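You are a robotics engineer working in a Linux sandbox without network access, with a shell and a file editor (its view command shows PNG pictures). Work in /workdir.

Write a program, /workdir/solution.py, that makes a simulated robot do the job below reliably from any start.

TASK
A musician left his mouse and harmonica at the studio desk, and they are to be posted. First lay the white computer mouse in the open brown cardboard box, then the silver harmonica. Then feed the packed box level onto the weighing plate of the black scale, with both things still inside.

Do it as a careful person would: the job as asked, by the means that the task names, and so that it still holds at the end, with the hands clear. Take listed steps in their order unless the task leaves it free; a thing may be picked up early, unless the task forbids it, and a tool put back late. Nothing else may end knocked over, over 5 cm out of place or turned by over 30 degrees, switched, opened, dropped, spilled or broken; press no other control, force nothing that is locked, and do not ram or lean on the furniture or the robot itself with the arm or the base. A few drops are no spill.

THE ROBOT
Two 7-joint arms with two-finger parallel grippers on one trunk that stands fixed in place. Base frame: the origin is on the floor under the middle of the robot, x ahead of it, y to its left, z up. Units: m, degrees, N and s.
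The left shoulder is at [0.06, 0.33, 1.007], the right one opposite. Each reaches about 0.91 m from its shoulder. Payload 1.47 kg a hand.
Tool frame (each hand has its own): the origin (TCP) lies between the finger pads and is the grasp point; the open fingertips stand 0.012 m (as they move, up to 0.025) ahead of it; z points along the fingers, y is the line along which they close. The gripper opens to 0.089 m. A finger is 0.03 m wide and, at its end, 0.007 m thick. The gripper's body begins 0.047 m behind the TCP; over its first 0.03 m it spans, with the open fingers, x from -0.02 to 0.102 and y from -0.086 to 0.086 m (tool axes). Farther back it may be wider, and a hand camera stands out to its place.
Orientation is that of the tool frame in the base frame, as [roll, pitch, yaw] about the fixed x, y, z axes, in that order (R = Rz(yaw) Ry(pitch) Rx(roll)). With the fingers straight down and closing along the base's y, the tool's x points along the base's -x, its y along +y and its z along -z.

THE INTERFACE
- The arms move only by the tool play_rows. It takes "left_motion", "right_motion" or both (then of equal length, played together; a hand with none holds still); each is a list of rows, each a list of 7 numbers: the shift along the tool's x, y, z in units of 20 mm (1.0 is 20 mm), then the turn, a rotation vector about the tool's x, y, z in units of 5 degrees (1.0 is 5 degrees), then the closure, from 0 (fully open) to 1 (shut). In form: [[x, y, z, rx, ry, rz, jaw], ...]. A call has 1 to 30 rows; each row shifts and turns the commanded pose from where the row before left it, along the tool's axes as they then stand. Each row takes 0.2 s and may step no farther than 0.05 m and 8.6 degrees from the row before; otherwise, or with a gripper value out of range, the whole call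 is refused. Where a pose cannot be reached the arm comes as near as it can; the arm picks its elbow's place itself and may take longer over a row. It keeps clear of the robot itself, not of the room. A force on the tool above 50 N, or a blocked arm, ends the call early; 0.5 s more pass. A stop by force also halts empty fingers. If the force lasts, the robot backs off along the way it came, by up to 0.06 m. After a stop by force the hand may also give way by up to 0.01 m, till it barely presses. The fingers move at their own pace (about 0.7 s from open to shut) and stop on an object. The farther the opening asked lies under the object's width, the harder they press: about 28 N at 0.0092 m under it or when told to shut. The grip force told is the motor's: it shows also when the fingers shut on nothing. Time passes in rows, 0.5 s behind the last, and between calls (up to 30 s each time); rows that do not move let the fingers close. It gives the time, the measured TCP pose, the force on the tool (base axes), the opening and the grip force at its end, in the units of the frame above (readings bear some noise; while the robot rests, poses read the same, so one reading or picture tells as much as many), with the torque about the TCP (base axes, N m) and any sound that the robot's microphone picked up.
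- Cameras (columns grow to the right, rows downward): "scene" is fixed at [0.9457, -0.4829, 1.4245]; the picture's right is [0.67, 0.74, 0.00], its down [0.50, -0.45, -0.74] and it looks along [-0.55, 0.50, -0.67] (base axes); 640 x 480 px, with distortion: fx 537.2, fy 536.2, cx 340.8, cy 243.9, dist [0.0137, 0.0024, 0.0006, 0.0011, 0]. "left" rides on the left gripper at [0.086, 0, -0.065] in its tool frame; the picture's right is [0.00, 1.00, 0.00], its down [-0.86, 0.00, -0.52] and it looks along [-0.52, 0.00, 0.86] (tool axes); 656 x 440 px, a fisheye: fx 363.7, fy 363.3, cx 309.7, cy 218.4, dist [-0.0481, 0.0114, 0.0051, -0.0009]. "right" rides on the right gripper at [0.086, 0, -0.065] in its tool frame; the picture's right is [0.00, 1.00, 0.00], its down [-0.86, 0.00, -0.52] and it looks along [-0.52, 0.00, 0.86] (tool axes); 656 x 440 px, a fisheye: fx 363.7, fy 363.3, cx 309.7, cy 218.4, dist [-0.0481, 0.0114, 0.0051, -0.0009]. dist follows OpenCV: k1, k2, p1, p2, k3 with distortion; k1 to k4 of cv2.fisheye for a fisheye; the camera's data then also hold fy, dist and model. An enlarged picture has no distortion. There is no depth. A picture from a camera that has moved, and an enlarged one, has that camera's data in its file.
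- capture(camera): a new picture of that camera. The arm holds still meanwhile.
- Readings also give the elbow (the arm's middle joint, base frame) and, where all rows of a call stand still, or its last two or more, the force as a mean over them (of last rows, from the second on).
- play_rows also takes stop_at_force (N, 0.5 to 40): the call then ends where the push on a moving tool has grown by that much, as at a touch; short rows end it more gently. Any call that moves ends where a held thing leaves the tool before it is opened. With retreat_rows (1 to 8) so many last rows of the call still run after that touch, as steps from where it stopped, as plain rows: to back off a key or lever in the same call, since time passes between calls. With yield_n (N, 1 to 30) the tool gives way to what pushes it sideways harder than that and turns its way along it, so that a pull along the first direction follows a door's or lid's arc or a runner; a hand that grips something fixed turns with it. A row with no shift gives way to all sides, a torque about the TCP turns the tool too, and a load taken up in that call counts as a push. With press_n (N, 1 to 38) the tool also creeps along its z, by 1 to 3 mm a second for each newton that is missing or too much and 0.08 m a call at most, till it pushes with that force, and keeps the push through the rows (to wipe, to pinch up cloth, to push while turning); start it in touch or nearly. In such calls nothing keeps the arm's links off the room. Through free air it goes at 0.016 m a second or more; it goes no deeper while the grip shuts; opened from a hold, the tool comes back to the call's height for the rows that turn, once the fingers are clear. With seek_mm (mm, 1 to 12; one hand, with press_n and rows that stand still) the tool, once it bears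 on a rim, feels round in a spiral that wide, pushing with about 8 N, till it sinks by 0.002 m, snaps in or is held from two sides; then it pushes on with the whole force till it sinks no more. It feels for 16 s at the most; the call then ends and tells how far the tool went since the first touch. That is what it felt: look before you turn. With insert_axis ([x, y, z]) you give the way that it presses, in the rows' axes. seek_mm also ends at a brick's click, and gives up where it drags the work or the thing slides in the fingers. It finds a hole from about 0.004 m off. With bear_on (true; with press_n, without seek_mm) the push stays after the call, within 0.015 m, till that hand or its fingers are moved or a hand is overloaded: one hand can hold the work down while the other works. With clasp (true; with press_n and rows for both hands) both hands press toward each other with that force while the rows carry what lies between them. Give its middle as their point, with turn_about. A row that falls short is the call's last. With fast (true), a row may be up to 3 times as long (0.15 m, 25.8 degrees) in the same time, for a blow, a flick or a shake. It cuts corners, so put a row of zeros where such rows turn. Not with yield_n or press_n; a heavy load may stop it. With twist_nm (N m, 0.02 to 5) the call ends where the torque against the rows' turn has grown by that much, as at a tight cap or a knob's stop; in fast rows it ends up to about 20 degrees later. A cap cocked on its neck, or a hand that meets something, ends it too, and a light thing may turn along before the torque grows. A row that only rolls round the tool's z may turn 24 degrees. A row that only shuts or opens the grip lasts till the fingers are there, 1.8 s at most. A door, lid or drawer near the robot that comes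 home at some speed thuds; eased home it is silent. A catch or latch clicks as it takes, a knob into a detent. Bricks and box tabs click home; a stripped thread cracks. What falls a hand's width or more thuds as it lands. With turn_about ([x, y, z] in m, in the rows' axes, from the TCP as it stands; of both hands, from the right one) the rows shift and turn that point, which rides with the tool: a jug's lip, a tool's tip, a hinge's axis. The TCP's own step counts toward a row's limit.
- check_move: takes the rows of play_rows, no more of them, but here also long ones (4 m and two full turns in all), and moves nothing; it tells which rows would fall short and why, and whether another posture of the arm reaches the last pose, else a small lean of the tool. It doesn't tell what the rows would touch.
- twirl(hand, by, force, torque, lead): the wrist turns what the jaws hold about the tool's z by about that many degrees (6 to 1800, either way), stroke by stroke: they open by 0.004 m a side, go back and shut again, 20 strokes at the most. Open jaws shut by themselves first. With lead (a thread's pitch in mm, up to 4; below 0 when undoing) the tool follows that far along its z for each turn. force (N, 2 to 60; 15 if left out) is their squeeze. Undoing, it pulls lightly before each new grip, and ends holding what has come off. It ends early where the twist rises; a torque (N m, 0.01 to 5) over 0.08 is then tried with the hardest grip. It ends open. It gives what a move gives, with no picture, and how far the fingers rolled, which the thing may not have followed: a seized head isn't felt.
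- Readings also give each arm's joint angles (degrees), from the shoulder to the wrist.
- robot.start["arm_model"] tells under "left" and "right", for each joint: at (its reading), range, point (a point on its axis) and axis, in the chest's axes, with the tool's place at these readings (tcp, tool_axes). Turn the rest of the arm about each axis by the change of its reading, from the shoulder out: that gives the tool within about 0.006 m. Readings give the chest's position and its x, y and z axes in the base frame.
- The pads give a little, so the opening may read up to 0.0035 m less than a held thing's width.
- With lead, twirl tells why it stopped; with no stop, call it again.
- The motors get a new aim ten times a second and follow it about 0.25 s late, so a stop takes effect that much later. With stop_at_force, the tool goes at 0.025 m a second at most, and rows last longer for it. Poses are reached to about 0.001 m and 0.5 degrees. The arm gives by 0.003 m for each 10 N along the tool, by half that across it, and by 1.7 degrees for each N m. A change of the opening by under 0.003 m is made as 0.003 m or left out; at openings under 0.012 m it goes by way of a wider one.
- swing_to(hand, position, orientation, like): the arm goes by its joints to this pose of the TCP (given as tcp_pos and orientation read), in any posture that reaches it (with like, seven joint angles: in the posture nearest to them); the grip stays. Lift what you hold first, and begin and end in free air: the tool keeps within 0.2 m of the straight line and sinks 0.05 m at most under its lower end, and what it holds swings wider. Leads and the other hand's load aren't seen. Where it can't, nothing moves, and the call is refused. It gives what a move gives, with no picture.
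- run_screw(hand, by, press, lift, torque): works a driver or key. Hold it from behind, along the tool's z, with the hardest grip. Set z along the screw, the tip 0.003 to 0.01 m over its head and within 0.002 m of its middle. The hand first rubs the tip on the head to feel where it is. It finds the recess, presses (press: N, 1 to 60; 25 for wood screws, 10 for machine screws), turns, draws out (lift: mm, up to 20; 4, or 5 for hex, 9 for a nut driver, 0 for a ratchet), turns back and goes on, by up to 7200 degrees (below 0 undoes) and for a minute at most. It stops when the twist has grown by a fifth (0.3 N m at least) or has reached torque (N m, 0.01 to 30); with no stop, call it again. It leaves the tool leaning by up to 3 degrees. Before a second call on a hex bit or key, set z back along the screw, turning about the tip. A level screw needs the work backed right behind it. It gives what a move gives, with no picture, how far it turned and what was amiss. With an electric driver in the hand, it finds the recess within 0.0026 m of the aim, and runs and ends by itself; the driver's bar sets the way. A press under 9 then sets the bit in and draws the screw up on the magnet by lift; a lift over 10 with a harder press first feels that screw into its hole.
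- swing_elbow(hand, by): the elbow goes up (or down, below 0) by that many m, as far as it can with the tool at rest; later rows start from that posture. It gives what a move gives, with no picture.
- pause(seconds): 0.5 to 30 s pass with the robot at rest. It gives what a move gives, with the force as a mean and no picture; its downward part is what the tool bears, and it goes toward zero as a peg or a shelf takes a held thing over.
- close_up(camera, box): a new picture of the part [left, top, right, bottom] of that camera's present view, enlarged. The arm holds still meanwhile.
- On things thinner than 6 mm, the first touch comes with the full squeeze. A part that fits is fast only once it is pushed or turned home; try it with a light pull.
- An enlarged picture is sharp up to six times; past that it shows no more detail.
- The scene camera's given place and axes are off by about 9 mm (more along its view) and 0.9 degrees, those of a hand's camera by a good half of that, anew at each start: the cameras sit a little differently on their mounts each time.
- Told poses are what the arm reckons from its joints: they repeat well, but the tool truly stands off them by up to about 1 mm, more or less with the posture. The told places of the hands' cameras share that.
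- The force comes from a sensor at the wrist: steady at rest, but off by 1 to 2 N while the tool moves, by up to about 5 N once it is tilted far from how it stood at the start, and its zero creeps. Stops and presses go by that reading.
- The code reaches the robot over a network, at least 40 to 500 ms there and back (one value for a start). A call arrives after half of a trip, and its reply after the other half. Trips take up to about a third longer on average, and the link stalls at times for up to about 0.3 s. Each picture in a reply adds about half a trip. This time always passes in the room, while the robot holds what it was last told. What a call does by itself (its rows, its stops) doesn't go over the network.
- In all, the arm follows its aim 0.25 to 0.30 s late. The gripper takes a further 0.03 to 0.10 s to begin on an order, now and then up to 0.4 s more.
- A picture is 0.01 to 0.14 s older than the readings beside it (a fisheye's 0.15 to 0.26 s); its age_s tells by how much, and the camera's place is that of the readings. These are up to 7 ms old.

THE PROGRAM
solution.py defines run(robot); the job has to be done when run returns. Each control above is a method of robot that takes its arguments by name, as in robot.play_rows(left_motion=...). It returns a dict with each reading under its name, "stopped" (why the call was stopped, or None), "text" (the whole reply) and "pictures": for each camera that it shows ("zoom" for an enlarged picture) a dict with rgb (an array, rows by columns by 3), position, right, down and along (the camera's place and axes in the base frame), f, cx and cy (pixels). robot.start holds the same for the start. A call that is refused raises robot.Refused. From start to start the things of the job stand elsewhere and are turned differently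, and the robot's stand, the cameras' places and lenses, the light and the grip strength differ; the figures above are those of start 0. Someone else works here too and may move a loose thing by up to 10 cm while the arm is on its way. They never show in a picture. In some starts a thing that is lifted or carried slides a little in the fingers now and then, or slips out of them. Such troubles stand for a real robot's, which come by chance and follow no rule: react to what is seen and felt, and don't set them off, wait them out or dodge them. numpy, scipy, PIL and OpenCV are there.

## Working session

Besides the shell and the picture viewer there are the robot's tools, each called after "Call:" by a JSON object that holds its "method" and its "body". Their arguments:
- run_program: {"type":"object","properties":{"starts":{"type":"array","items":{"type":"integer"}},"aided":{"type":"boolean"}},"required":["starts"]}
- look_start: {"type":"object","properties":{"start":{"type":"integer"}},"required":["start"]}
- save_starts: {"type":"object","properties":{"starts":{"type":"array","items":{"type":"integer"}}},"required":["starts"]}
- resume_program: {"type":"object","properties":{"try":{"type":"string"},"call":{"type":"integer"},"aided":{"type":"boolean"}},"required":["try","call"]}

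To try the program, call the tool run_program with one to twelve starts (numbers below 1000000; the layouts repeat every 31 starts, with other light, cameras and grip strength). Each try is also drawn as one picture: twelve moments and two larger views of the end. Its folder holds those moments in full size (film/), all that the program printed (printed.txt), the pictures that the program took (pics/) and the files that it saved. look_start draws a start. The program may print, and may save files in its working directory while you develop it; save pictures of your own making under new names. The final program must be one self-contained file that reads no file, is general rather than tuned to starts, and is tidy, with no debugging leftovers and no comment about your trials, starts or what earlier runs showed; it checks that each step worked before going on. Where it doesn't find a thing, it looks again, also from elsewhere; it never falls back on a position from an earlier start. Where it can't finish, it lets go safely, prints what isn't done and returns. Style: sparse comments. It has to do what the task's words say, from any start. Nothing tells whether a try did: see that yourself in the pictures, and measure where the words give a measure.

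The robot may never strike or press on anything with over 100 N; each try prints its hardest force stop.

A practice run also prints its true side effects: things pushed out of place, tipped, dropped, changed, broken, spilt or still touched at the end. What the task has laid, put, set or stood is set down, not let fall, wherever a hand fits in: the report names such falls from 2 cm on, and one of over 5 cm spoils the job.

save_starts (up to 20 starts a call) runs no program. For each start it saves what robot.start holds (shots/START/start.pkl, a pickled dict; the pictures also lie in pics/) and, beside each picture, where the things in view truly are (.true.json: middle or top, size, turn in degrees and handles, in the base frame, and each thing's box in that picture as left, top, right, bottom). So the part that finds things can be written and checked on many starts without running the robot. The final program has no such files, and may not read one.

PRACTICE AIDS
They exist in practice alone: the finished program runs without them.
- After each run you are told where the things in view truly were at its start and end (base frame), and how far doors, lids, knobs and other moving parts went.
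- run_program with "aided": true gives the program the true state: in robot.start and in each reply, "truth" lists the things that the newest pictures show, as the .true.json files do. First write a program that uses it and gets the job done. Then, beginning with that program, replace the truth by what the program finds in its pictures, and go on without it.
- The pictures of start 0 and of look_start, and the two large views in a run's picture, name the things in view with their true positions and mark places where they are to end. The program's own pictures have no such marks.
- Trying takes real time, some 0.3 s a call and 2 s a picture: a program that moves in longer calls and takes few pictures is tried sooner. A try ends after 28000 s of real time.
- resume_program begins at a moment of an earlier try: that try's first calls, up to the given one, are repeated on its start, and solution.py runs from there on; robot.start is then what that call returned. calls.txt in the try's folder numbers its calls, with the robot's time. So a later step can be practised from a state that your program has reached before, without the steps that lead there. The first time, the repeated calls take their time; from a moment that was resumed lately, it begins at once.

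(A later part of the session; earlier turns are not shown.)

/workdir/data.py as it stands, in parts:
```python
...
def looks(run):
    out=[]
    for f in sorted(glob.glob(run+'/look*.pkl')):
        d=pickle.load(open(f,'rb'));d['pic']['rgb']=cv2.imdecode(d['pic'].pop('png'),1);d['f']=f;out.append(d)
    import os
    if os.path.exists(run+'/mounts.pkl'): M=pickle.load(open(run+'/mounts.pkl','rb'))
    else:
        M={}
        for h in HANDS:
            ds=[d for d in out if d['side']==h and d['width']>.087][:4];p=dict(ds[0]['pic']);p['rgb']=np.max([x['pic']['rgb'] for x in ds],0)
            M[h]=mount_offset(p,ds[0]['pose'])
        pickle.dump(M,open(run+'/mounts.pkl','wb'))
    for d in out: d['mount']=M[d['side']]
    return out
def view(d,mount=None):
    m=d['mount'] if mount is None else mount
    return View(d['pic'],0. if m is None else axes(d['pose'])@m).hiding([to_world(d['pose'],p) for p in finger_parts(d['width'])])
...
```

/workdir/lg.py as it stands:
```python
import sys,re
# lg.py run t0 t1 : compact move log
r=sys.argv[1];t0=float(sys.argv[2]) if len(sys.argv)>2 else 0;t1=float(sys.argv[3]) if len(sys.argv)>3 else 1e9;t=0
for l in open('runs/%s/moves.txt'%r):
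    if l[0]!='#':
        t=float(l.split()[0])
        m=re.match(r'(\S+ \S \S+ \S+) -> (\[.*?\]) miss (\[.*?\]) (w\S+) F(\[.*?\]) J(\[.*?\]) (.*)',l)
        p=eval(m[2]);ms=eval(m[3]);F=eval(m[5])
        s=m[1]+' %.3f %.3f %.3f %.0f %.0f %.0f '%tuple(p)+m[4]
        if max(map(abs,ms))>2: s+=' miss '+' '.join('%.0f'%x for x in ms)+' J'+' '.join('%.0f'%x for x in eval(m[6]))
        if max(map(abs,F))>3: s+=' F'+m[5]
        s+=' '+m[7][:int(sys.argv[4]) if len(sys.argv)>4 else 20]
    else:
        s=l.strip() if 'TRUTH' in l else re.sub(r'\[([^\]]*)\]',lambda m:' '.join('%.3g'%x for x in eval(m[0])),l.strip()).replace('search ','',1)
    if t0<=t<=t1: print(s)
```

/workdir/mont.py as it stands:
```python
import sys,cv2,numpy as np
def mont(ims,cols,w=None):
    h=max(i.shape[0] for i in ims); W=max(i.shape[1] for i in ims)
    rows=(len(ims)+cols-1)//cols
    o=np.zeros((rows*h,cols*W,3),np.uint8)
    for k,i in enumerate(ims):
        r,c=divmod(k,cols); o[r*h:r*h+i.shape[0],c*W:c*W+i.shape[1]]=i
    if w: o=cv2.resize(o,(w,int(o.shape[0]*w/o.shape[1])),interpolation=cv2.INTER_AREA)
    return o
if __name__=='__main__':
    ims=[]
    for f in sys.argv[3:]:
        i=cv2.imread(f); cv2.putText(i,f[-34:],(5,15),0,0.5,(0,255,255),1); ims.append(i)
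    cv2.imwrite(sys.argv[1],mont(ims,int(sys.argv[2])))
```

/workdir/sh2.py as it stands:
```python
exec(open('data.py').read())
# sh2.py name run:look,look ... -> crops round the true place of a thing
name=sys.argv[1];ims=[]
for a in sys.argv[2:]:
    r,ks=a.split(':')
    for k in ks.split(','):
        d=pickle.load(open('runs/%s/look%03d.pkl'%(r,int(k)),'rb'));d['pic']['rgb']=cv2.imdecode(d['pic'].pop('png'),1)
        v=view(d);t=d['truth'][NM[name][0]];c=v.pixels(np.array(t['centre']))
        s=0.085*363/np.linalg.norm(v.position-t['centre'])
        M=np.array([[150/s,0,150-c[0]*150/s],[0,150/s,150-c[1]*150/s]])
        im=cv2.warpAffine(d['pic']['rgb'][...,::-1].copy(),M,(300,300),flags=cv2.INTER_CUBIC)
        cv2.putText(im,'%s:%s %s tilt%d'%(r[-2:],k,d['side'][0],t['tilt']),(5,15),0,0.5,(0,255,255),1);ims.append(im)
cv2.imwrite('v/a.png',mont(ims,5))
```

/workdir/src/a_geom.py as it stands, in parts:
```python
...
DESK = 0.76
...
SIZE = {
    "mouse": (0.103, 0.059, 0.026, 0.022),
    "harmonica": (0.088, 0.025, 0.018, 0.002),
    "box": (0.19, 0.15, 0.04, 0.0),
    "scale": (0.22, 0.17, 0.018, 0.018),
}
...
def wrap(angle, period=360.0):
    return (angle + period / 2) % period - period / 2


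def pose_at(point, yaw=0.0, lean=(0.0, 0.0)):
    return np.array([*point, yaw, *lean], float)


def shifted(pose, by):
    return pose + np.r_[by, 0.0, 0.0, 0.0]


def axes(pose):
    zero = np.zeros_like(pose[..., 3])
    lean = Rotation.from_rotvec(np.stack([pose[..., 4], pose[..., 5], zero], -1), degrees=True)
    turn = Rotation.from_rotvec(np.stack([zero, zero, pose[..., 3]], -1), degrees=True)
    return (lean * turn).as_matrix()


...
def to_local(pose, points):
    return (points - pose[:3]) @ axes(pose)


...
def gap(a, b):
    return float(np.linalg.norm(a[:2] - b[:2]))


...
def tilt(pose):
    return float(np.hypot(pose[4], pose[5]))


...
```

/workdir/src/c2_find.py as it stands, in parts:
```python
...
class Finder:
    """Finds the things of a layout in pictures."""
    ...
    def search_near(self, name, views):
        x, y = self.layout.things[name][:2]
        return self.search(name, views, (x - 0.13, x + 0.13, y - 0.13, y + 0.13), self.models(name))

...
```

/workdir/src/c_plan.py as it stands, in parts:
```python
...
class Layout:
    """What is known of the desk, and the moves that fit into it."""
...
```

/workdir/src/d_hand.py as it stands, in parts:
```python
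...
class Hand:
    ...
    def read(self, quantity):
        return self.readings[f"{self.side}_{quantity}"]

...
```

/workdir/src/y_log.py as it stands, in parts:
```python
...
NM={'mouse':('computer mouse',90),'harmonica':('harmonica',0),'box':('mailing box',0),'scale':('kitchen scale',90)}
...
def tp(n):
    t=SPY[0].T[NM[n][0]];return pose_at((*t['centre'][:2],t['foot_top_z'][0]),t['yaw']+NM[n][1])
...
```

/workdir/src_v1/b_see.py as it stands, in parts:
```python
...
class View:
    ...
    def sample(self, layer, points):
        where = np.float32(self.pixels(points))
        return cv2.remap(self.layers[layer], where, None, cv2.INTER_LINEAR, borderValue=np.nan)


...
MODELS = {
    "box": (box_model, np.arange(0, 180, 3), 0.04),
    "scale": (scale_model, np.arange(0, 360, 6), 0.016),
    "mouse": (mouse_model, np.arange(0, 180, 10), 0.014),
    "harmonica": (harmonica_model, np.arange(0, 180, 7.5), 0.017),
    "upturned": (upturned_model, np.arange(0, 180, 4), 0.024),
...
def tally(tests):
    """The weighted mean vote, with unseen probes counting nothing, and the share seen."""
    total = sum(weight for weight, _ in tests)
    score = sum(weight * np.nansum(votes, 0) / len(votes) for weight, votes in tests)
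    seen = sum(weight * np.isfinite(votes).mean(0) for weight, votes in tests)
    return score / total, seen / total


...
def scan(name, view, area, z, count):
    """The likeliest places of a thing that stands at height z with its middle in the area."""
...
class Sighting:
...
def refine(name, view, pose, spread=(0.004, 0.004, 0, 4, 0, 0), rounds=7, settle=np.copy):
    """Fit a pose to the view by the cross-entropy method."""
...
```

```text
truly, at the start (base frame, m): computer mouse middle [0.515, 0.175, 0.776], turned -78.0 degrees; mailing box top [0.511, -0.146, 0.763], turned -96.0 degrees; harmonica middle [0.705, -0.128, 0.769], turned 41.0 degrees; mailing box middle [0.511, -0.146, 0.78], turned -96.0 degrees; kitchen scale pan top [0.518, -0.35, 0.778], turned -90.0 degrees; small video monitor middle [0.667, 0.053, 0.838], turned -92.0 degrees; round mouse pad middle [0.537, 0.185, 0.761], turned -90.0 degrees; kitchen scale tare button middle [0.414, -0.405, 0.779], slid to -0.0 (shut 0.0, open 0.002); kitchen scale middle [0.5, -0.35, 0.769], turned -90.0 degrees; first red patch lead plug middle [0.66, -0.423, 0.766], turned -1.0 degrees; first blue patch lead plug middle [0.73, -0.433, 0.766], turned -1.0 degrees; modeller level knob middle [0.759, 0.331, 0.789], turned to 135.0 degrees (shut 0.0, open 270.0); pen cup middle [0.9, 0.015, 0.94], turned -90.0 degrees; computer power button middle [0.764, -0.206, 0.844], slid to -0.0 (shut 0.0, open 0.003); red patch lead middle [0.68, -0.59, 0.764]; modeller treble knob middle [0.759, 0.363, 0.789], turned to 135.0 degrees (shut 0.0, open 270.0)
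truly, at the end (base frame, m): computer mouse middle [0.493, 0.03, 0.772], turned 101.0 degrees; mailing box top [0.51, -0.146, 0.763], turned -97.0 degrees; harmonica middle [0.628, -0.152, 0.772], turned 78.0 degrees; mailing box middle [0.51, -0.146, 0.78], turned -97.0 degrees; kitchen scale pan top [0.518, -0.35, 0.778], turned -90.0 degrees; kitchen scale tare button middle [0.414, -0.405, 0.779], slid to -0.0 (shut 0.0, open 0.002); computer keyboard middle [0.538, 0.512, 0.765], turned -87.0 degrees; curved screen middle [0.895, 0.407, 1.101], turned -90.0 degrees; round mouse pad middle [0.537, 0.185, 0.761], turned -90.0 degrees; kitchen scale middle [0.5, -0.35, 0.769], turned -90.0 degrees; modeller store button middle [0.764, 0.442, 0.839], slid to -0.0 (shut 0.0, open 0.003); modeller preset dial middle [0.759, 0.509, 0.833], turned to 0.0 degrees (shut 0.0, open 160.0); modeller treble knob middle [0.759, 0.363, 0.789], turned to 135.0 degrees (shut 0.0, open 270.0); modeller level knob middle [0.759, 0.331, 0.789], turned to 135.0 degrees (shut 0.0, open 270.0); modeller bass knob middle [0.759, 0.395, 0.789], turned to 135.0 degrees (shut 0.0, open 270.0); modeller power button middle [0.764, 0.292, 0.799], slid to -0.0 (shut 0.0, open 0.003)
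truly, parts that move: kitchen scale tare button slides from 0 (shut) to 2 (open) mm: -0 at the start, -0 to -0 on the way, -0 at the end; modeller level knob turns from 0 (shut) to 270 (open) degrees: 135 at the start, 135 to 135 on the way, 135 at the end; computer power button slides from 0 (shut) to 3 (open) mm: -0 at the start, -0 to -0 on the way, -0 at the end; modeller treble knob turns from 0 (shut) to 270 (open) degrees: 135 at the start, 135 to 135 on the way, 135 at the end; computer record button slides from 0 (shut) to 3 (open) mm: -0 at the start, -0 to -0 on the way, -0 at the end; modeller power button slides from 0 (shut) to 3 (open) mm: -0 at the start, -0 to -0 on the way, -0 at the end; modeller bass knob turns from 0 (shut) to 270 (open) degrees: 135 at the start, 135 to 135 on the way, 135 at the end; modeller store button slides from 0 (shut) to 3 (open) mm: -0 at the start, -0 to -0 on the way, -0 at the end
DROP mouse 0.017
test drop
DROP harmonica 0.007
test drop
Done.
cpu 9 looks 26

start 0: the program ran to its end; ended at 197 s after 87 calls; force stops 0; side effects: none; picture: runs/013_start0/film.png
truly, at the start (base frame, m): computer mouse middle [0.565, 0.275, 0.776], turned -78.0 degrees; mailing box top [0.561, 0.084, 0.763], turned -85.0 degrees; harmonica middle [0.72, -0.043, 0.769], turned 88.0 degrees; mailing box middle [0.561, 0.084, 0.78], turned -85.0 degrees; kitchen scale pan top [0.568, -0.25, 0.778], turned -90.0 degrees; round mouse pad middle [0.587, 0.285, 0.761], turned -90.0 degrees; small video monitor middle [0.717, 0.152, 0.838], turned -92.0 degrees; kitchen scale tare button middle [0.464, -0.305, 0.779], slid to -0.0 (shut 0.0, open 0.002); kitchen scale middle [0.55, -0.25, 0.769], turned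 -90.0 degrees; modeller power button middle [0.814, 0.392, 0.799], slid to -0.0 (shut 0.0, open 0.003); modeller level knob middle [0.809, 0.431, 0.789], turned to 135.0 degrees (shut 0.0, open 270.0)
truly, at the end (base frame, m): computer mouse middle [0.568, 0.104, 0.775], turned 95.0 degrees; mailing box top [0.561, 0.085, 0.763], turned -85.0 degrees; harmonica middle [0.562, -0.027, 0.772], turned -1.0 degrees; mailing box middle [0.561, 0.085, 0.78], turned -85.0 degrees; kitchen scale pan top [0.568, -0.25, 0.778], turned -90.0 degrees; round mouse pad middle [0.587, 0.285, 0.761], turned -90.0 degrees; kitchen scale tare button middle [0.464, -0.305, 0.779], slid to -0.0 (shut 0.0, open 0.002); curved screen middle [0.945, 0.507, 1.101], turned -90.0 degrees; small video monitor middle [0.717, 0.152, 0.838], turned -92.0 degrees; modeller power button middle [0.814, 0.392, 0.799], slid to -0.0 (shut 0.0, open 0.003); computer keyboard middle [0.588, 0.612, 0.765], turned -87.0 degrees; kitchen scale middle [0.55, -0.25, 0.769], turned -90.0 degrees; modeller level knob middle [0.809, 0.431, 0.789], turned to 135.0 degrees (shut 0.0, open 270.0); modeller treble knob middle [0.809, 0.463, 0.789], turned to 135.0 degrees (shut 0.0, open 270.0); modeller bass knob middle [0.809, 0.495, 0.789], turned to 135.0 degrees (shut 0.0, open 270.0); modeller drive knob middle [0.809, 0.527, 0.789], turned to 135.0 degrees (shut 0.0, open 270.0)
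truly, parts that move: kitchen scale tare button slides from 0 (shut) to 2 (open) mm: -0 at the start, -0 to -0 on the way, -0 at the end; modeller power button slides from 0 (shut) to 3 (open) mm: -0 at the start, -0 to -0 on the way, -0 at the end; modeller level knob turns from 0 (shut) to 270 (open) degrees: 135 at the start, 135 to 135 on the way, 135 at the end; computer power button slides from 0 (shut) to 3 (open) mm: -0 at the start, -0 to -0 on the way, -0 at the end; modeller treble knob turns from 0 (shut) to 270 (open) degrees: 135 at the start, 135 to 135 on the way, 135 at the end; modeller bass knob turns from 0 (shut) to 270 (open) degrees: 135 at the start, 135 to 135 on the way, 135 at the end; modeller store button slides from 0 (shut) to 3 (open) mm: -0 at the start, -0 to -0 on the way, -0 at the end; modeller drive knob turns from 0 (shut) to 270 (open) degrees: 135 at the start, 135 to 135 on the way, 135 at the end
DROP mouse -0.001
test drop
DROP harmonica 0.004
test drop
Done.
cpu 9 looks 26
```

```bash
cd /workdir && cat > sets.py <<'E'
exec(open('data.py').read());exec(open('src/c2_find.py').read())
def load(r,k):
    d=pickle.load(open('%s/look%03d.pkl'%(r,k),'rb'));d['pic']['rgb']=cv2.imdecode(d['pic'].pop('png'),1);return d
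def sets():
    out=[]
    for r in sorted(glob.glob('runs/01[345]_*')):
        for l in open(r+'/moves.txt'):
            if l.startswith('# SET'):
                _,_,name,n,back,p=l.split(None,5);n=int(n);out.append((r,name,list(range(n,n+6)),float(back),np.array(eval(p))))
    for s,name,ks in ((37,'mouse',range(12,18)),(38,'mouse',range(12,18)),(39,'mouse',(12,13)),(40,'mouse',(12,13)),(33,'harmonica',(25,26)),(35,'harmonica',(21,22))):
        r='runs/012_start%d'%s;out.append((r,name,list(ks),load(r,9)['truth']['kitchen scale']['centre'][0]+.268,None))
    return out
if __name__=='__main__':
    for r,name,ks,back,p in sets():
        T=load(r,ks[-1])['truth'];t=T[NM[name][0]];b=tp(T,'box')
        print(r[5:],name,ks[0],t['centre'],t['yaw'],t['tilt'],np.round(to_local(b,np.array(t['centre']))[:2],3))
E
python3 sets.py | awk '$0!~/ (0|17[0-9]|180) \[/ || /0\.8[0-9]*\] /'
```

```text
013_start0 harmonica 20 [0.562, -0.027, 0.772] -1.0 90 [ 0.112 -0.009]
013_start1 mouse 12 [0.532, 0.022, 0.813] -133.0 0 [0.067 0.059]
013_start1 harmonica 20 [0.561, -0.081, 0.794] 119.0 32 [ 0.042 -0.045]
013_start14 mouse 12 [0.55, 0.127, 0.795] -12.0 34 [0.024 0.106]
013_start18 mouse 12 [0.516, 0.031, 0.792] -12.0 29 [-0.018  0.117]
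013_start2 harmonica 20 [0.571, -0.007, 0.805] -28.0 8 [ 0.016 -0.045]
013_start29 harmonica 20 [0.628, -0.152, 0.772] 78.0 90 [-0.008  0.118]
013_start4 mouse 12 [0.48, 0.06, 0.792] -30.0 28 [-0.037  0.119]
013_start7 harmonica 20 [0.47, -0.075, 0.793] 40.0 29 [-0.073  0.042]
012_start37 mouse 12 [0.517, 0.112, 0.79] -79.0 77 [-0.113 -0.004]
012_start38 mouse 12 [0.431, 0.139, 0.789] -145.0 90 [ 0.128 -0.042]
012_start39 mouse 12 [0.507, 0.016, 0.813] -41.0 0 [-0.068  0.063]
012_start40 mouse 12 [0.487, 0.074, 0.797] -48.0 31 [-0.064  0.103]
012_start33 harmonica 25 [0.549, -0.075, 0.793] -23.0 30 [-0.055 -0.043]
012_start35 harmonica 21 [0.533, -0.131, 0.823] 80.0 1 [ 0.097 -0.027]
```

```bash
cd /workdir && python3 sh2.py harmonica 013_start1:20,21,22,23,24 013_start2:20,21,22,23,24 013_start7:20,21,22,23,24 012_start33:25,26,27 012_start35:21,22
```

```text
(no output)
```

View /workdir/v/a.png

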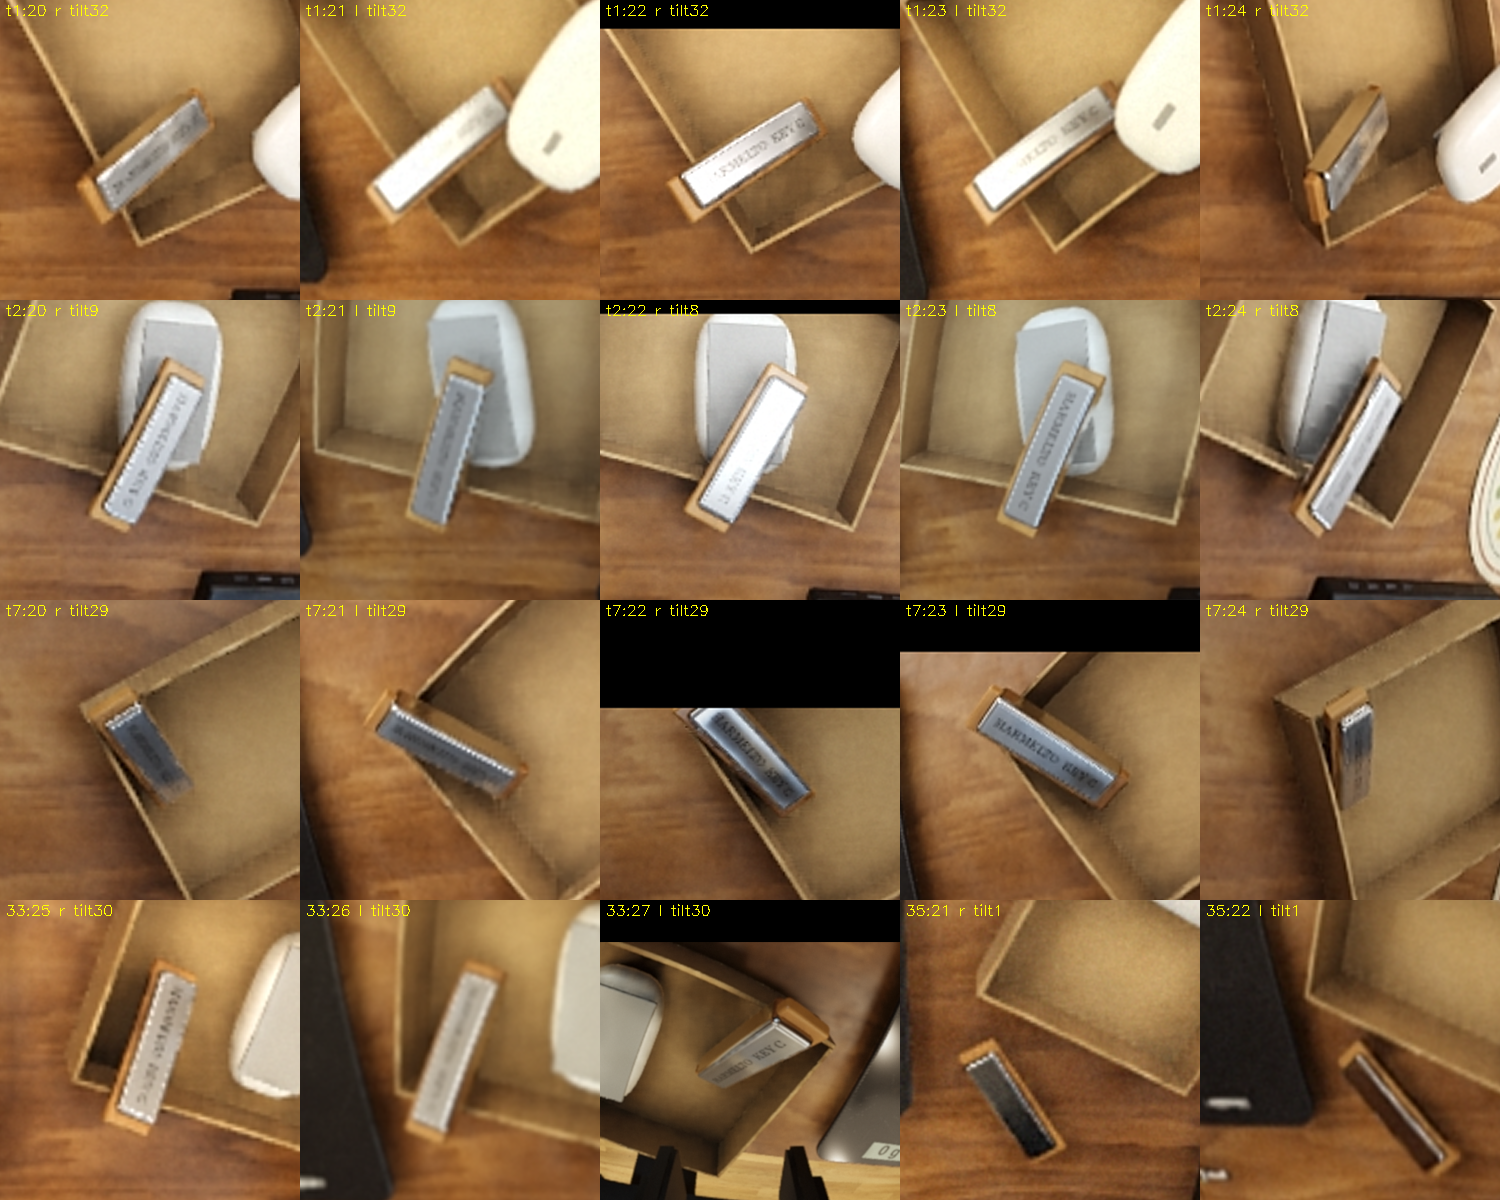

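```bash
cd /workdir && cat > t20.py <<'E'
__name__='x';exec(open('sets.py').read())
def rate2(name, view, poses):
    frames, origins = np.swapaxes(axes(poses), 1, 2), poses[:, :3]
    half = np.divide(SIZE[name][:3], 2)
    if name=='mouse':
        ray = np.einsum('nij,nj->ni', frames, view.position - origins) / half
        ray /= np.linalg.norm(ray, axis=1, keepdims=True)
        across = np.cross(ray, (1, 0, 0)); across /= np.linalg.norm(across, axis=1, keepdims=True)
        frames = np.stack([np.cross(across, ray), across, ray], 1) * half / half[:, None] @ frames
    origins = (origins - half[2]*frames[:,2])[:,None]
    return np.array(tally(MODELS[name][0](lambda layer, points: view.sample(layer, points @ frames + origins).T, True)))
def free(name, views, pose, spread, rounds=12, N=120):
    noise = np.random.default_rng(0).standard_normal((rounds, N, 6))
    shape = np.diag(np.array(spread, float))
    for draws in noise:
        poses = pose + np.vstack([draws, -draws]) @ shape
        score, seen = np.mean([rate2(name, v, poses) for v in views],0)
        elite = poses[np.argsort(-score / np.maximum(seen, 0.3))[:24]]
        values, vectors = np.linalg.eigh(0.7 * np.cov((elite - pose).T) + 0.15 * shape.T @ shape)
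        pose, shape = elite.mean(0), (vectors * np.sqrt(values.clip(0))).T
    return Sighting(pose, *np.mean([rate2(name, v, pose[None])[:,0] for v in views],0))
NV=int(sys.argv[1])
for r,name,ks,back,p in sets():
    if 'start35' in r: continue
    ds=[load(r,k) for k in ks[:NV]];vs=[view(d) for d in ds]
    T=ds[-1]['truth'];t=T[NM[name][0]];c=np.array(t['centre'])
    L=Layout();L.back=back;L.things['box']=tp(T,'box');L.things['scale']=tp(T,'scale');L.things[name]=pose_at((*(c[:2]+[.02,.03]),DESK),0) if p is None else p
    F=Finder(L);F.handled.add(name);t0=time.time()
    flat=F.search_near(name,vs);h=SIZE[name][2]/2
    fj=free(name,vs,shifted(flat.pose,(0,0,h)),(.004,.004,0,4,0,0),7);t1=time.time()
    x,y=L.things[name][:2];res=[]
    for v in vs[:2]:
        for s in scan(name,v,(x-.13,x+.13,y-.13,y+.13),DESK+.022,2):
            res.append(free(name,vs,shifted(s,(0,0,h)),(.012,.012,.012,10,25,25)))
    b=max(res,key=lambda s:s.score)
    print('%-12s %s z%.3f tilt%3d | flat q%.2f joint %.2f err%3.0f | free q%.2f err %s yaw%4.0f tilt%3.0f  n=%d  %.1fs %.1fs'%(r[5:],name[0],c[2],t['tilt'],flat.quality,fj.quality,gap(flat.pose,c)*1e3,b.quality,np.int32((b.pose[:3]-c)*1e3),wrap(b.pose[3]-t['yaw']-NM[name][1],180),tilt(b.pose),sum(gap(s.pose,c)<.012 for s in res),t1-t0,time.time()-t1),flush=True)
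E
python3 t20.py 2 > o2.txt & python3 t20.py 6 > o6.txt; wait; cat o2.txt
```

```text
013_start0   m z0.775 tilt175 | flat q0.96 joint 0.92 err  1 | free q0.96 err [0 1 4] yaw  -1 tilt 11  n=2  0.5s 0.5s
013_start0   h z0.772 tilt 90 | flat q0.65 joint 0.35 err  6 | free q0.58 err [ 11 134   0] yaw -46 tilt 22  n=1  0.7s 0.5s
013_start1   m z0.813 tilt  0 | flat q0.75 joint 0.39 err 11 | free q0.99 err [-3 -3  4] yaw  -0 tilt 11  n=3  0.4s 0.5s
013_start1   h z0.794 tilt 32 | flat q0.98 joint 0.44 err 10 | free q0.95 err [-3 -2  4] yaw   4 tilt 28  n=2  0.7s 0.5s
013_start14  m z0.795 tilt 34 | flat q0.95 joint 0.62 err 11 | free q0.99 err [-1 -2  0] yaw   4 tilt 27  n=2  0.5s 0.6s
013_start14  h z0.769 tilt  0 | flat q0.95 joint 0.90 err  5 | free q0.97 err [-2  0 -2] yaw  -2 tilt  7  n=2  0.7s 0.5s
013_start18  m z0.792 tilt 29 | flat q0.89 joint 0.63 err  9 | free q0.98 err [-2  0  0] yaw   5 tilt 25  n=4  0.5s 0.6s
013_start18  h z0.769 tilt  0 | flat q0.91 joint 0.66 err 11 | free q0.82 err [  4  -6 -15] yaw  -8 tilt 21  n=2  0.7s 0.6s
013_start2   m z0.775 tilt175 | flat q0.99 joint 0.99 err  1 | free q0.99 err [-1  0  1] yaw   1 tilt  5  n=3  0.5s 0.6s
013_start2   h z0.805 tilt  9 | flat q0.63 joint 0.36 err 13 | free q0.63 err [  9   5 -19] yaw -50 tilt 22  n=2  0.7s 0.5s
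013_start20  m z0.773 tilt  0 | flat q0.99 joint 0.96 err  3 | free q0.99 err [ 0  2 -6] yaw  -3 tilt 11  n=3  0.5s 0.5s
013_start20  h z0.769 tilt  0 | flat q0.95 joint 0.63 err  4 | free q0.94 err [  5  -1 -10] yaw  -1 tilt 10  n=3  0.7s 0.5s
013_start29  m z0.772 tilt175 | flat q0.99 joint 0.98 err  2 | free q0.98 err [-2 -2  0] yaw  -2 tilt  7  n=4  0.5s 0.6s
013_start29  h z0.772 tilt 90 | flat q0.79 joint 0.08 err 12 | free q0.62 err [-13   1   7] yaw  -8 tilt 39  n=0  0.8s 0.5s
013_start3   m z0.775 tilt175 | flat q0.99 joint 0.98 err  2 | free q0.99 err [-2  0  2] yaw   1 tilt  5  n=3  0.4s 0.6s
013_start3   h z0.769 tilt  0 | flat q0.94 joint 0.90 err  2 | free q0.94 err [ 0  0 -1] yaw   7 tilt 14  n=3  0.7s 0.6s
013_start4   m z0.792 tilt 28 | flat q0.96 joint 0.66 err 11 | free q0.99 err [0 0 0] yaw   3 tilt 20  n=2  0.5s 0.6s
013_start4   h z0.769 tilt  0 | flat q0.87 joint 0.79 err  3 | free q0.91 err [ 1 -1 -3] yaw  -1 tilt  9  n=2  0.7s 0.5s
013_start5   m z0.776 tilt  0 | flat q0.99 joint 0.99 err  3 | free q0.99 err [-1  0  4] yaw  -1 tilt  2  n=3  0.4s 0.5s
013_start5   h z0.769 tilt  0 | flat q0.95 joint 0.95 err  3 | free q0.96 err [-8 -1  1] yaw   0 tilt 13  n=3  0.7s 0.5s
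013_start6   m z0.775 tilt175 | flat q0.99 joint 0.87 err  6 | free q0.99 err [-3  0 10] yaw   1 tilt  2  n=2  0.5s 0.6s
013_start6   h z0.769 tilt180 | flat q0.80 joint 0.35 err  6 | free q0.59 err [-5  6  7] yaw   1 tilt  8  n=1  0.8s 0.5s
013_start7   m z0.772 tilt175 | flat q0.98 joint 0.94 err  2 | free q0.97 err [ 0 -1  4] yaw  -1 tilt  9  n=4  0.5s 0.5s
013_start7   h z0.793 tilt 29 | flat q0.61 joint 0.34 err  8 | free q0.90 err [-1 -2 -1] yaw   3 tilt 22  n=4  0.7s 0.5s
012_start37  m z0.790 tilt 77 | flat q0.65 joint 0.17 err 11 | free q0.95 err [-4 -2 13] yaw -11 tilt 61  n=1  0.4s 0.5s
012_start38  m z0.789 tilt 90 | flat q0.44 joint 0.36 err130 | free q0.79 err [-5  0 14] yaw  86 tilt103  n=1  0.4s 0.6s
012_start39  m z0.813 tilt  0 | flat q0.83 joint 0.42 err 21 | free q0.99 err [ 0 -4  2] yaw   3 tilt  7  n=2  0.5s 0.6s
012_start40  m z0.797 tilt 31 | flat q0.91 joint 0.49 err 15 | free q0.93 err [-1  0  5] yaw  -1 tilt 26  n=3  0.4s 0.5s
012_start33  h z0.793 tilt 30 | flat q0.60 joint 0.25 err 15 | free q0.81 err [-1  3  0] yaw   0 tilt 25  n=2  0.7s 0.5s
```

```bash
cd /workdir && cut -c1-110 o6.txt
```

```text
013_start0   m z0.775 tilt175 | flat q0.98 joint 0.94 err  2 | free q0.96 err [0 2 4] yaw  -1 tilt  6  n=2  1.
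013_start0   h z0.772 tilt 90 | flat q0.65 joint 0.18 err  6 | free q0.55 err [ -6 131  -1] yaw -47 tilt 14  n
013_start1   m z0.813 tilt  0 | flat q0.75 joint 0.25 err 11 | free q0.98 err [-3 -2  2] yaw   1 tilt  6  n=3 
013_start1   h z0.794 tilt 32 | flat q0.98 joint 0.24 err 10 | free q0.87 err [-1 -2  1] yaw   1 tilt 29  n=2 
013_start14  m z0.795 tilt 34 | flat q0.94 joint 0.47 err  5 | free q0.97 err [-1 -1  0] yaw  -0 tilt 29  n=2 
013_start14  h z0.769 tilt  0 | flat q0.96 joint 0.87 err  2 | free q0.96 err [-1  0 -1] yaw  -0 tilt  6  n=2 
013_start18  m z0.792 tilt 29 | flat q0.89 joint 0.63 err  9 | free q0.97 err [-1  0  0] yaw   5 tilt 24  n=4 
013_start18  h z0.769 tilt  0 | flat q0.93 joint 0.53 err  2 | free q0.73 err [ 0 -2 -9] yaw  -7 tilt 16  n=2 
013_start2   m z0.775 tilt175 | flat q0.99 joint 0.98 err  1 | free q0.99 err [0 1 2] yaw   1 tilt  3  n=3  1.
013_start2   h z0.805 tilt  8 | flat q0.62 joint 0.13 err 19 | free q0.47 err [ 0  0 -1] yaw  -5 tilt 14  n=1 
013_start20  m z0.773 tilt  0 | flat q0.99 joint 0.93 err  3 | free q0.97 err [-2  3 -4] yaw  -3 tilt 10  n=3 
013_start20  h z0.769 tilt  0 | flat q0.95 joint 0.54 err  4 | free q0.86 err [ 3  0 -7] yaw  -0 tilt 11  n=3 
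013_start29  m z0.772 tilt175 | flat q0.99 joint 0.97 err  2 | free q0.98 err [-2 -2  1] yaw  -0 tilt  3  n=4 
013_start29  h z0.772 tilt 90 | flat q0.89 joint 0.29 err  3 | free q0.47 err [-158  169   -5] yaw  67 tilt 11
013_start3   m z0.775 tilt175 | flat q0.99 joint 0.98 err  2 | free q0.99 err [-1  0  3] yaw   3 tilt  4  n=4 
013_start3   h z0.769 tilt  0 | flat q0.94 joint 0.73 err  2 | free q0.85 err [-3  2  0] yaw   6 tilt 14  n=3 
013_start4   m z0.792 tilt 28 | flat q0.96 joint 0.53 err 11 | free q0.98 err [0 0 3] yaw   1 tilt 21  n=3  1.
013_start4   h z0.769 tilt  0 | flat q0.93 joint 0.73 err  0 | free q0.89 err [ 0  0 -1] yaw  -0 tilt  8  n=2 
013_start5   m z0.776 tilt  0 | flat q0.99 joint 0.91 err  3 | free q0.99 err [-1  0  6] yaw  -1 tilt  7  n=3 
013_start5   h z0.769 tilt  0 | flat q0.96 joint 0.72 err  3 | free q0.78 err [-3  0  0] yaw  -0 tilt  7  n=3 
013_start6   m z0.775 tilt175 | flat q0.99 joint 0.85 err  6 | free q0.98 err [-2  0  8] yaw   1 tilt  3  n=2 
013_start6   h z0.769 tilt180 | flat q0.88 joint 0.37 err  3 | free q0.54 err [-93 172   7] yaw  64 tilt 13  n
013_start7   m z0.772 tilt175 | flat q0.98 joint 0.94 err  2 | free q0.95 err [-1  0  3] yaw  -0 tilt  4  n=4 
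013_start7   h z0.793 tilt 29 | flat q0.85 joint 0.22 err 24 | free q0.82 err [-1 -1  0] yaw   2 tilt 24  n=4 
012_start37  m z0.790 tilt 77 | flat q0.86 joint 0.08 err 20 | free q0.85 err [-3 -1 12] yaw  -6 tilt 64  n=1 
012_start38  m z0.789 tilt 90 | flat q0.94 joint -0.01 err 16 | free q0.72 err [-4  1 13] yaw -88 tilt102  n=1
012_start39  m z0.813 tilt  0 | flat q0.83 joint 0.42 err 21 | free q0.99 err [ 0 -4  2] yaw   3 tilt  7  n=2 
012_start40  m z0.797 tilt 31 | flat q0.91 joint 0.49 err 15 | free q0.93 err [-1  0  5] yaw  -1 tilt 26  n=3 
012_start33  h z0.793 tilt 30 | flat q0.60 joint 0.25 err 15 | free q0.81 err [-1  3  0] yaw   0 tilt 25  n=2 
```

```bash
cd /workdir && python3 lg.py 012_start35 95 420 0 | grep -E "harmonica|take|TRUTH" | cut -c1-130 | head -50; cat runs/012_start35/printed.txt
```

```text
# harmonica search_desk look 18 0.665 -0.288 0.76 140 0 0 q0.89 seen1.00 ERR 0 2 0 -0
# TRUTH {'com': ([0.432, -0.048, 0.776], -28.0, 0), 'har': ([0.665, -0.29, 0.769], 140.0, 0), 'mai': ([0.459, -0.063, 0.78], -27.0
# harmonica confirm look 19 0.664 -0.291 0.76 140 0 0 q0.88 seen1.00 ERR -1 -1 0 -0
132.2 r take n1 0.664 -0.290 0.840 140 -0 -0 w0.0416 
136.7 r take n14 0.664 -0.290 0.788 140 -0 -0 w0.0416 
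138.7 r take n1 0.664 -0.290 0.789 140 0 -0 w0.0252 
# harmonica search_desk look 22 0.585 -0.139 0.76 34.4 0 0 q0.88 seen1.00 ERR 52 -8 -54 -46
# TRUTH {'com': ([0.432, -0.048, 0.776], -28.0, 0), 'har': ([0.533, -0.131, 0.823], 80.0, 1), 'mai': ([0.459, -0.063, 0.78], -27.0
# harmonica confirm look 23 0.596 -0.136 0.76 31.6 0 0 q0.88 seen1.00 ERR 63 -5 -54 -48
170.2 r take n2 0.599 -0.134 0.843 32 -6 10 w0.0420 
173.4 r take n14 0.599 -0.134 0.805 32 -6 10 w0.0420 miss 0 0 13 -0 0 -0 J48 45 -36 86 24 69 -25 
# harmonica search_desk look 25 0.587 -0.139 0.76 33.4 0 0 q0.88 seen1.00 ERR -15 10 0 2
# TRUTH {'com': ([0.432, -0.048, 0.776], -28.0, 0), 'har': ([0.602, -0.149, 0.769], 31.0, 180), 'mai': ([0.459, -0.063, 0.78], -27
# harmonica confirm look 26 0.593 -0.142 0.76 36.3 0 0 q0.89 seen1.00 ERR -9 7 0 5
199.7 l take n2 0.603 -0.135 0.839 -144 -0 -0 w0.0420 
203.1 l take n14 0.603 -0.136 0.802 -144 -0 -0 w0.0424 miss 0 -1 13 0 -0 -0 J42 65 -4 43 4 71 -104 
# harmonica search_desk look 28 0.587 -0.139 0.76 33.8 0 0 q0.91 seen1.00 ERR -15 10 0 3
# TRUTH {'com': ([0.432, -0.048, 0.776], -28.0, 0), 'har': ([0.602, -0.149, 0.769], 31.0, 180), 'mai': ([0.459, -0.063, 0.78], -27
# harmonica confirm look 29 0.593 -0.14 0.76 31.6 0 0 q0.96 seen0.92 ERR -9 9 0 1
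234.6 r take n2 0.596 -0.138 0.842 -148 -6 10 w0.0420 
237.8 r take n14 0.596 -0.139 0.805 -148 -6 10 w0.0420 miss 0 -0 13 0 0 -0 J52 47 -43 87 29 70 151 
# harmonica search_desk look 31 0.587 -0.139 0.76 34.3 0 0 q0.86 seen1.00 ERR -15 10 0 3
# TRUTH {'com': ([0.432, -0.048, 0.776], -28.0, 0), 'har': ([0.602, -0.149, 0.769], 31.0, 180), 'mai': ([0.459, -0.063, 0.78], -27
# harmonica confirm look 32 0.597 -0.133 0.76 33.8 0 0 q0.92 seen1.00 ERR -5 16 0 3
275.9 l take n2 0.598 -0.132 0.839 34 -0 -0 w0.0416 
279.2 l take n14 0.597 -0.134 0.802 34 -0 -0 w0.0416 miss 0 -1 13 0 -0 -0 J45 63 -9 47 9 70 72 
# harmonica search_desk look 34 0.587 -0.139 0.76 35.1 0 0 q0.92 seen1.00 ERR -15 10 0 4
# TRUTH {'com': ([0.432, -0.048, 0.776], -28.0, 0), 'har': ([0.602, -0.149, 0.769], 31.0, 180), 'mai': ([0.459, -0.063, 0.78], -27
# harmonica confirm look 35 0.597 -0.152 0.76 30.9 0 0 q0.69 seen1.00 ERR -5 -3 0 -0
308.6 r take n2 0.601 -0.150 0.843 31 -6 10 w0.0420 
312.2 r take n14 0.600 -0.151 0.791 31 -6 10 w0.0420 
313.9 r take n1 0.601 -0.150 0.792 31 -6 10 w0.0248 
# harmonica search_desk look 39 0.499 -0.079 0.763 63.7 0 0 q0.93 seen1.00 ERR 1 1 0 1
# TRUTH {'com': ([0.432, -0.048, 0.776], -28.0, 0), 'har': ([0.498, -0.08, 0.772], 63.0, 180), 'mai': ([0.459, -0.063, 0.78], -27.
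351.7 r take n2 0.444 -0.139 0.842 -27 0 0 w0.0244 
355.4 r take n14 0.445 -0.137 0.793 -27 0 -0 w0.0244 
357.3 r take n1 0.445 -0.137 0.794 -27 0 -0 w0.0028 
# harmonica search_desk look 43 0.52 -0.268 0.781 -345 0 0 q0.59 seen1.00 ERR -2 3 0 -2
# harmonica look_for look 43 0.495 0.38 0.76 90.2 0 0 q0.72 seen1.00 ERR -27 651 -21 73
# harmonica search_desk look 44 0.52 -0.267 0.781 -342 0 0 q0.67 seen1.00 ERR -2 4 0 1
# harmonica look_for look 44 0.52 -0.267 0.781 -342 0 0 q0.67 seen1.00 ERR -2 4 0 1
# harmonica search_desk look 45 0.52 -0.267 0.781 -342 0 0 q0.67 seen1.00 ERR -2 4 0 1
# harmonica look_for look 45 0.52 -0.267 0.781 -342 0 0 q0.67 seen1.00 ERR -2 4 0 1
# harmonica search_desk look 46 0.52 -0.27 0.781 17 0 0 q0.95 seen1.00 ERR -2 1 0 0
# TRUTH {'com': ([0.498, -0.202, 0.794], -74.0, 0), 'har': ([0.522, -0.271, 0.79], 17.0, 180), 'mai': ([0.504, -0.231, 0.798], -73
DROP mouse 0.017
Looking again: test drop.
DROP harmonica 0.003
Looking again: test drop.
Looking again: the fingers met something on the way to the harmonica.
Looking again: the fingers met something on the way to the harmonica.
Looking again: the fingers met something on the way to the harmonica.
Looking again: the fingers met something on the way to the harmonica.
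DROP box -0.012
Looking again: test drop.
Done.
cpu 45 looks 52
```

```bash
cd /workdir && cat > t21.py <<'E'
s=open('t20.py').read();exec(s[:s.index('NV=')])
import collections
R=collections.defaultdict(list)
for r in sorted(glob.glob('runs/010_*')):
    for f in sorted(glob.glob(r+'/look*.pkl')):
        d=load(r,int(f[-7:-4]));t=d['truth'].get('computer mouse')
        if not t or 'computer mouse' not in d['fresh'] or 5<t['tilt']<170 or t['centre'][2]>.797 or d['width']<.07: continue
        v=view(d);p=tp(d['truth'],'mouse');p[2]=DESK if p[2]<.77 else p[2]
        a=refine('mouse',v,shifted(p,(.003,.003,0)))
        if a.seen<.4: continue
        b=free('mouse',[v],shifted(p,(.003,.003,.013)),(.004,.004,0,4,0,0),7)
        R[d['tags'][0]].append([[x.quality,gap(x.pose,p)*1e3,abs(to_local(p,x.pose[:3])[1])*1e3,abs(wrap(x.pose[3]-p[3],180))] for x in (a,b)])
for k,x in R.items():
    x=np.array(x);print(k,len(x))
    for j in (0,1): print('  q5/50',np.percentile(x[:,j,0],[5,50]).round(2),'err50/95',np.percentile(x[:,j,1],[50,95]).round(1),'side',np.percentile(x[:,j,2],[50,95]).round(1),'yaw',np.percentile(x[:,j,3],[50,95]).round(1))
E
python3 t21.py
```

```text
__init__ 21
  q5/50 [0.68 0.88] err50/95 [ 5.1 18.3] side [ 2.9 16.5] yaw [2.  3.5]
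  q5/50 [0.81 0.9 ] err50/95 [ 4.1 17.5] side [ 2.5 16.3] yaw [1.5 3. ]
size_up_room 69
  q5/50 [0.74 0.86] err50/95 [ 5.4 17.6] side [ 2.9 11.7] yaw [1.4 2.7]
  q5/50 [0.82 0.88] err50/95 [ 4.3 15.9] side [2.3 9.6] yaw [1. 3.]
look_from 155
  q5/50 [0.81 0.98] err50/95 [ 4.6 10.5] side [2.7 7.8] yaw [0.9 3.4]
  q5/50 [0.86 0.99] err50/95 [4.1 8.8] side [2.3 6. ] yaw [0.5 2.1]
confirm 18
  q5/50 [0.9  0.95] err50/95 [3.2 6.2] side [1.  2.5] yaw [0.5 1.5]
  q5/50 [0.91 0.95] err50/95 [2.6 5. ] side [1.2 2.3] yaw [0.8 2.6]
take 18
  q5/50 [0.67 0.8 ] err50/95 [6.9 8.4] side [1.1 2.6] yaw [0.8 3.9]
  q5/50 [0.7  0.84] err50/95 [4.8 8.6] side [1.1 2.5] yaw [0.8 3.8]
second_view 2
  q5/50 [0.61 0.7 ] err50/95 [5.4 7.7] side [1.9 2.2] yaw [4.9 8.2]
  q5/50 [0.69 0.77] err50/95 [4.8 5.1] side [3.  3.8] yaw [7.2 9.1]
```

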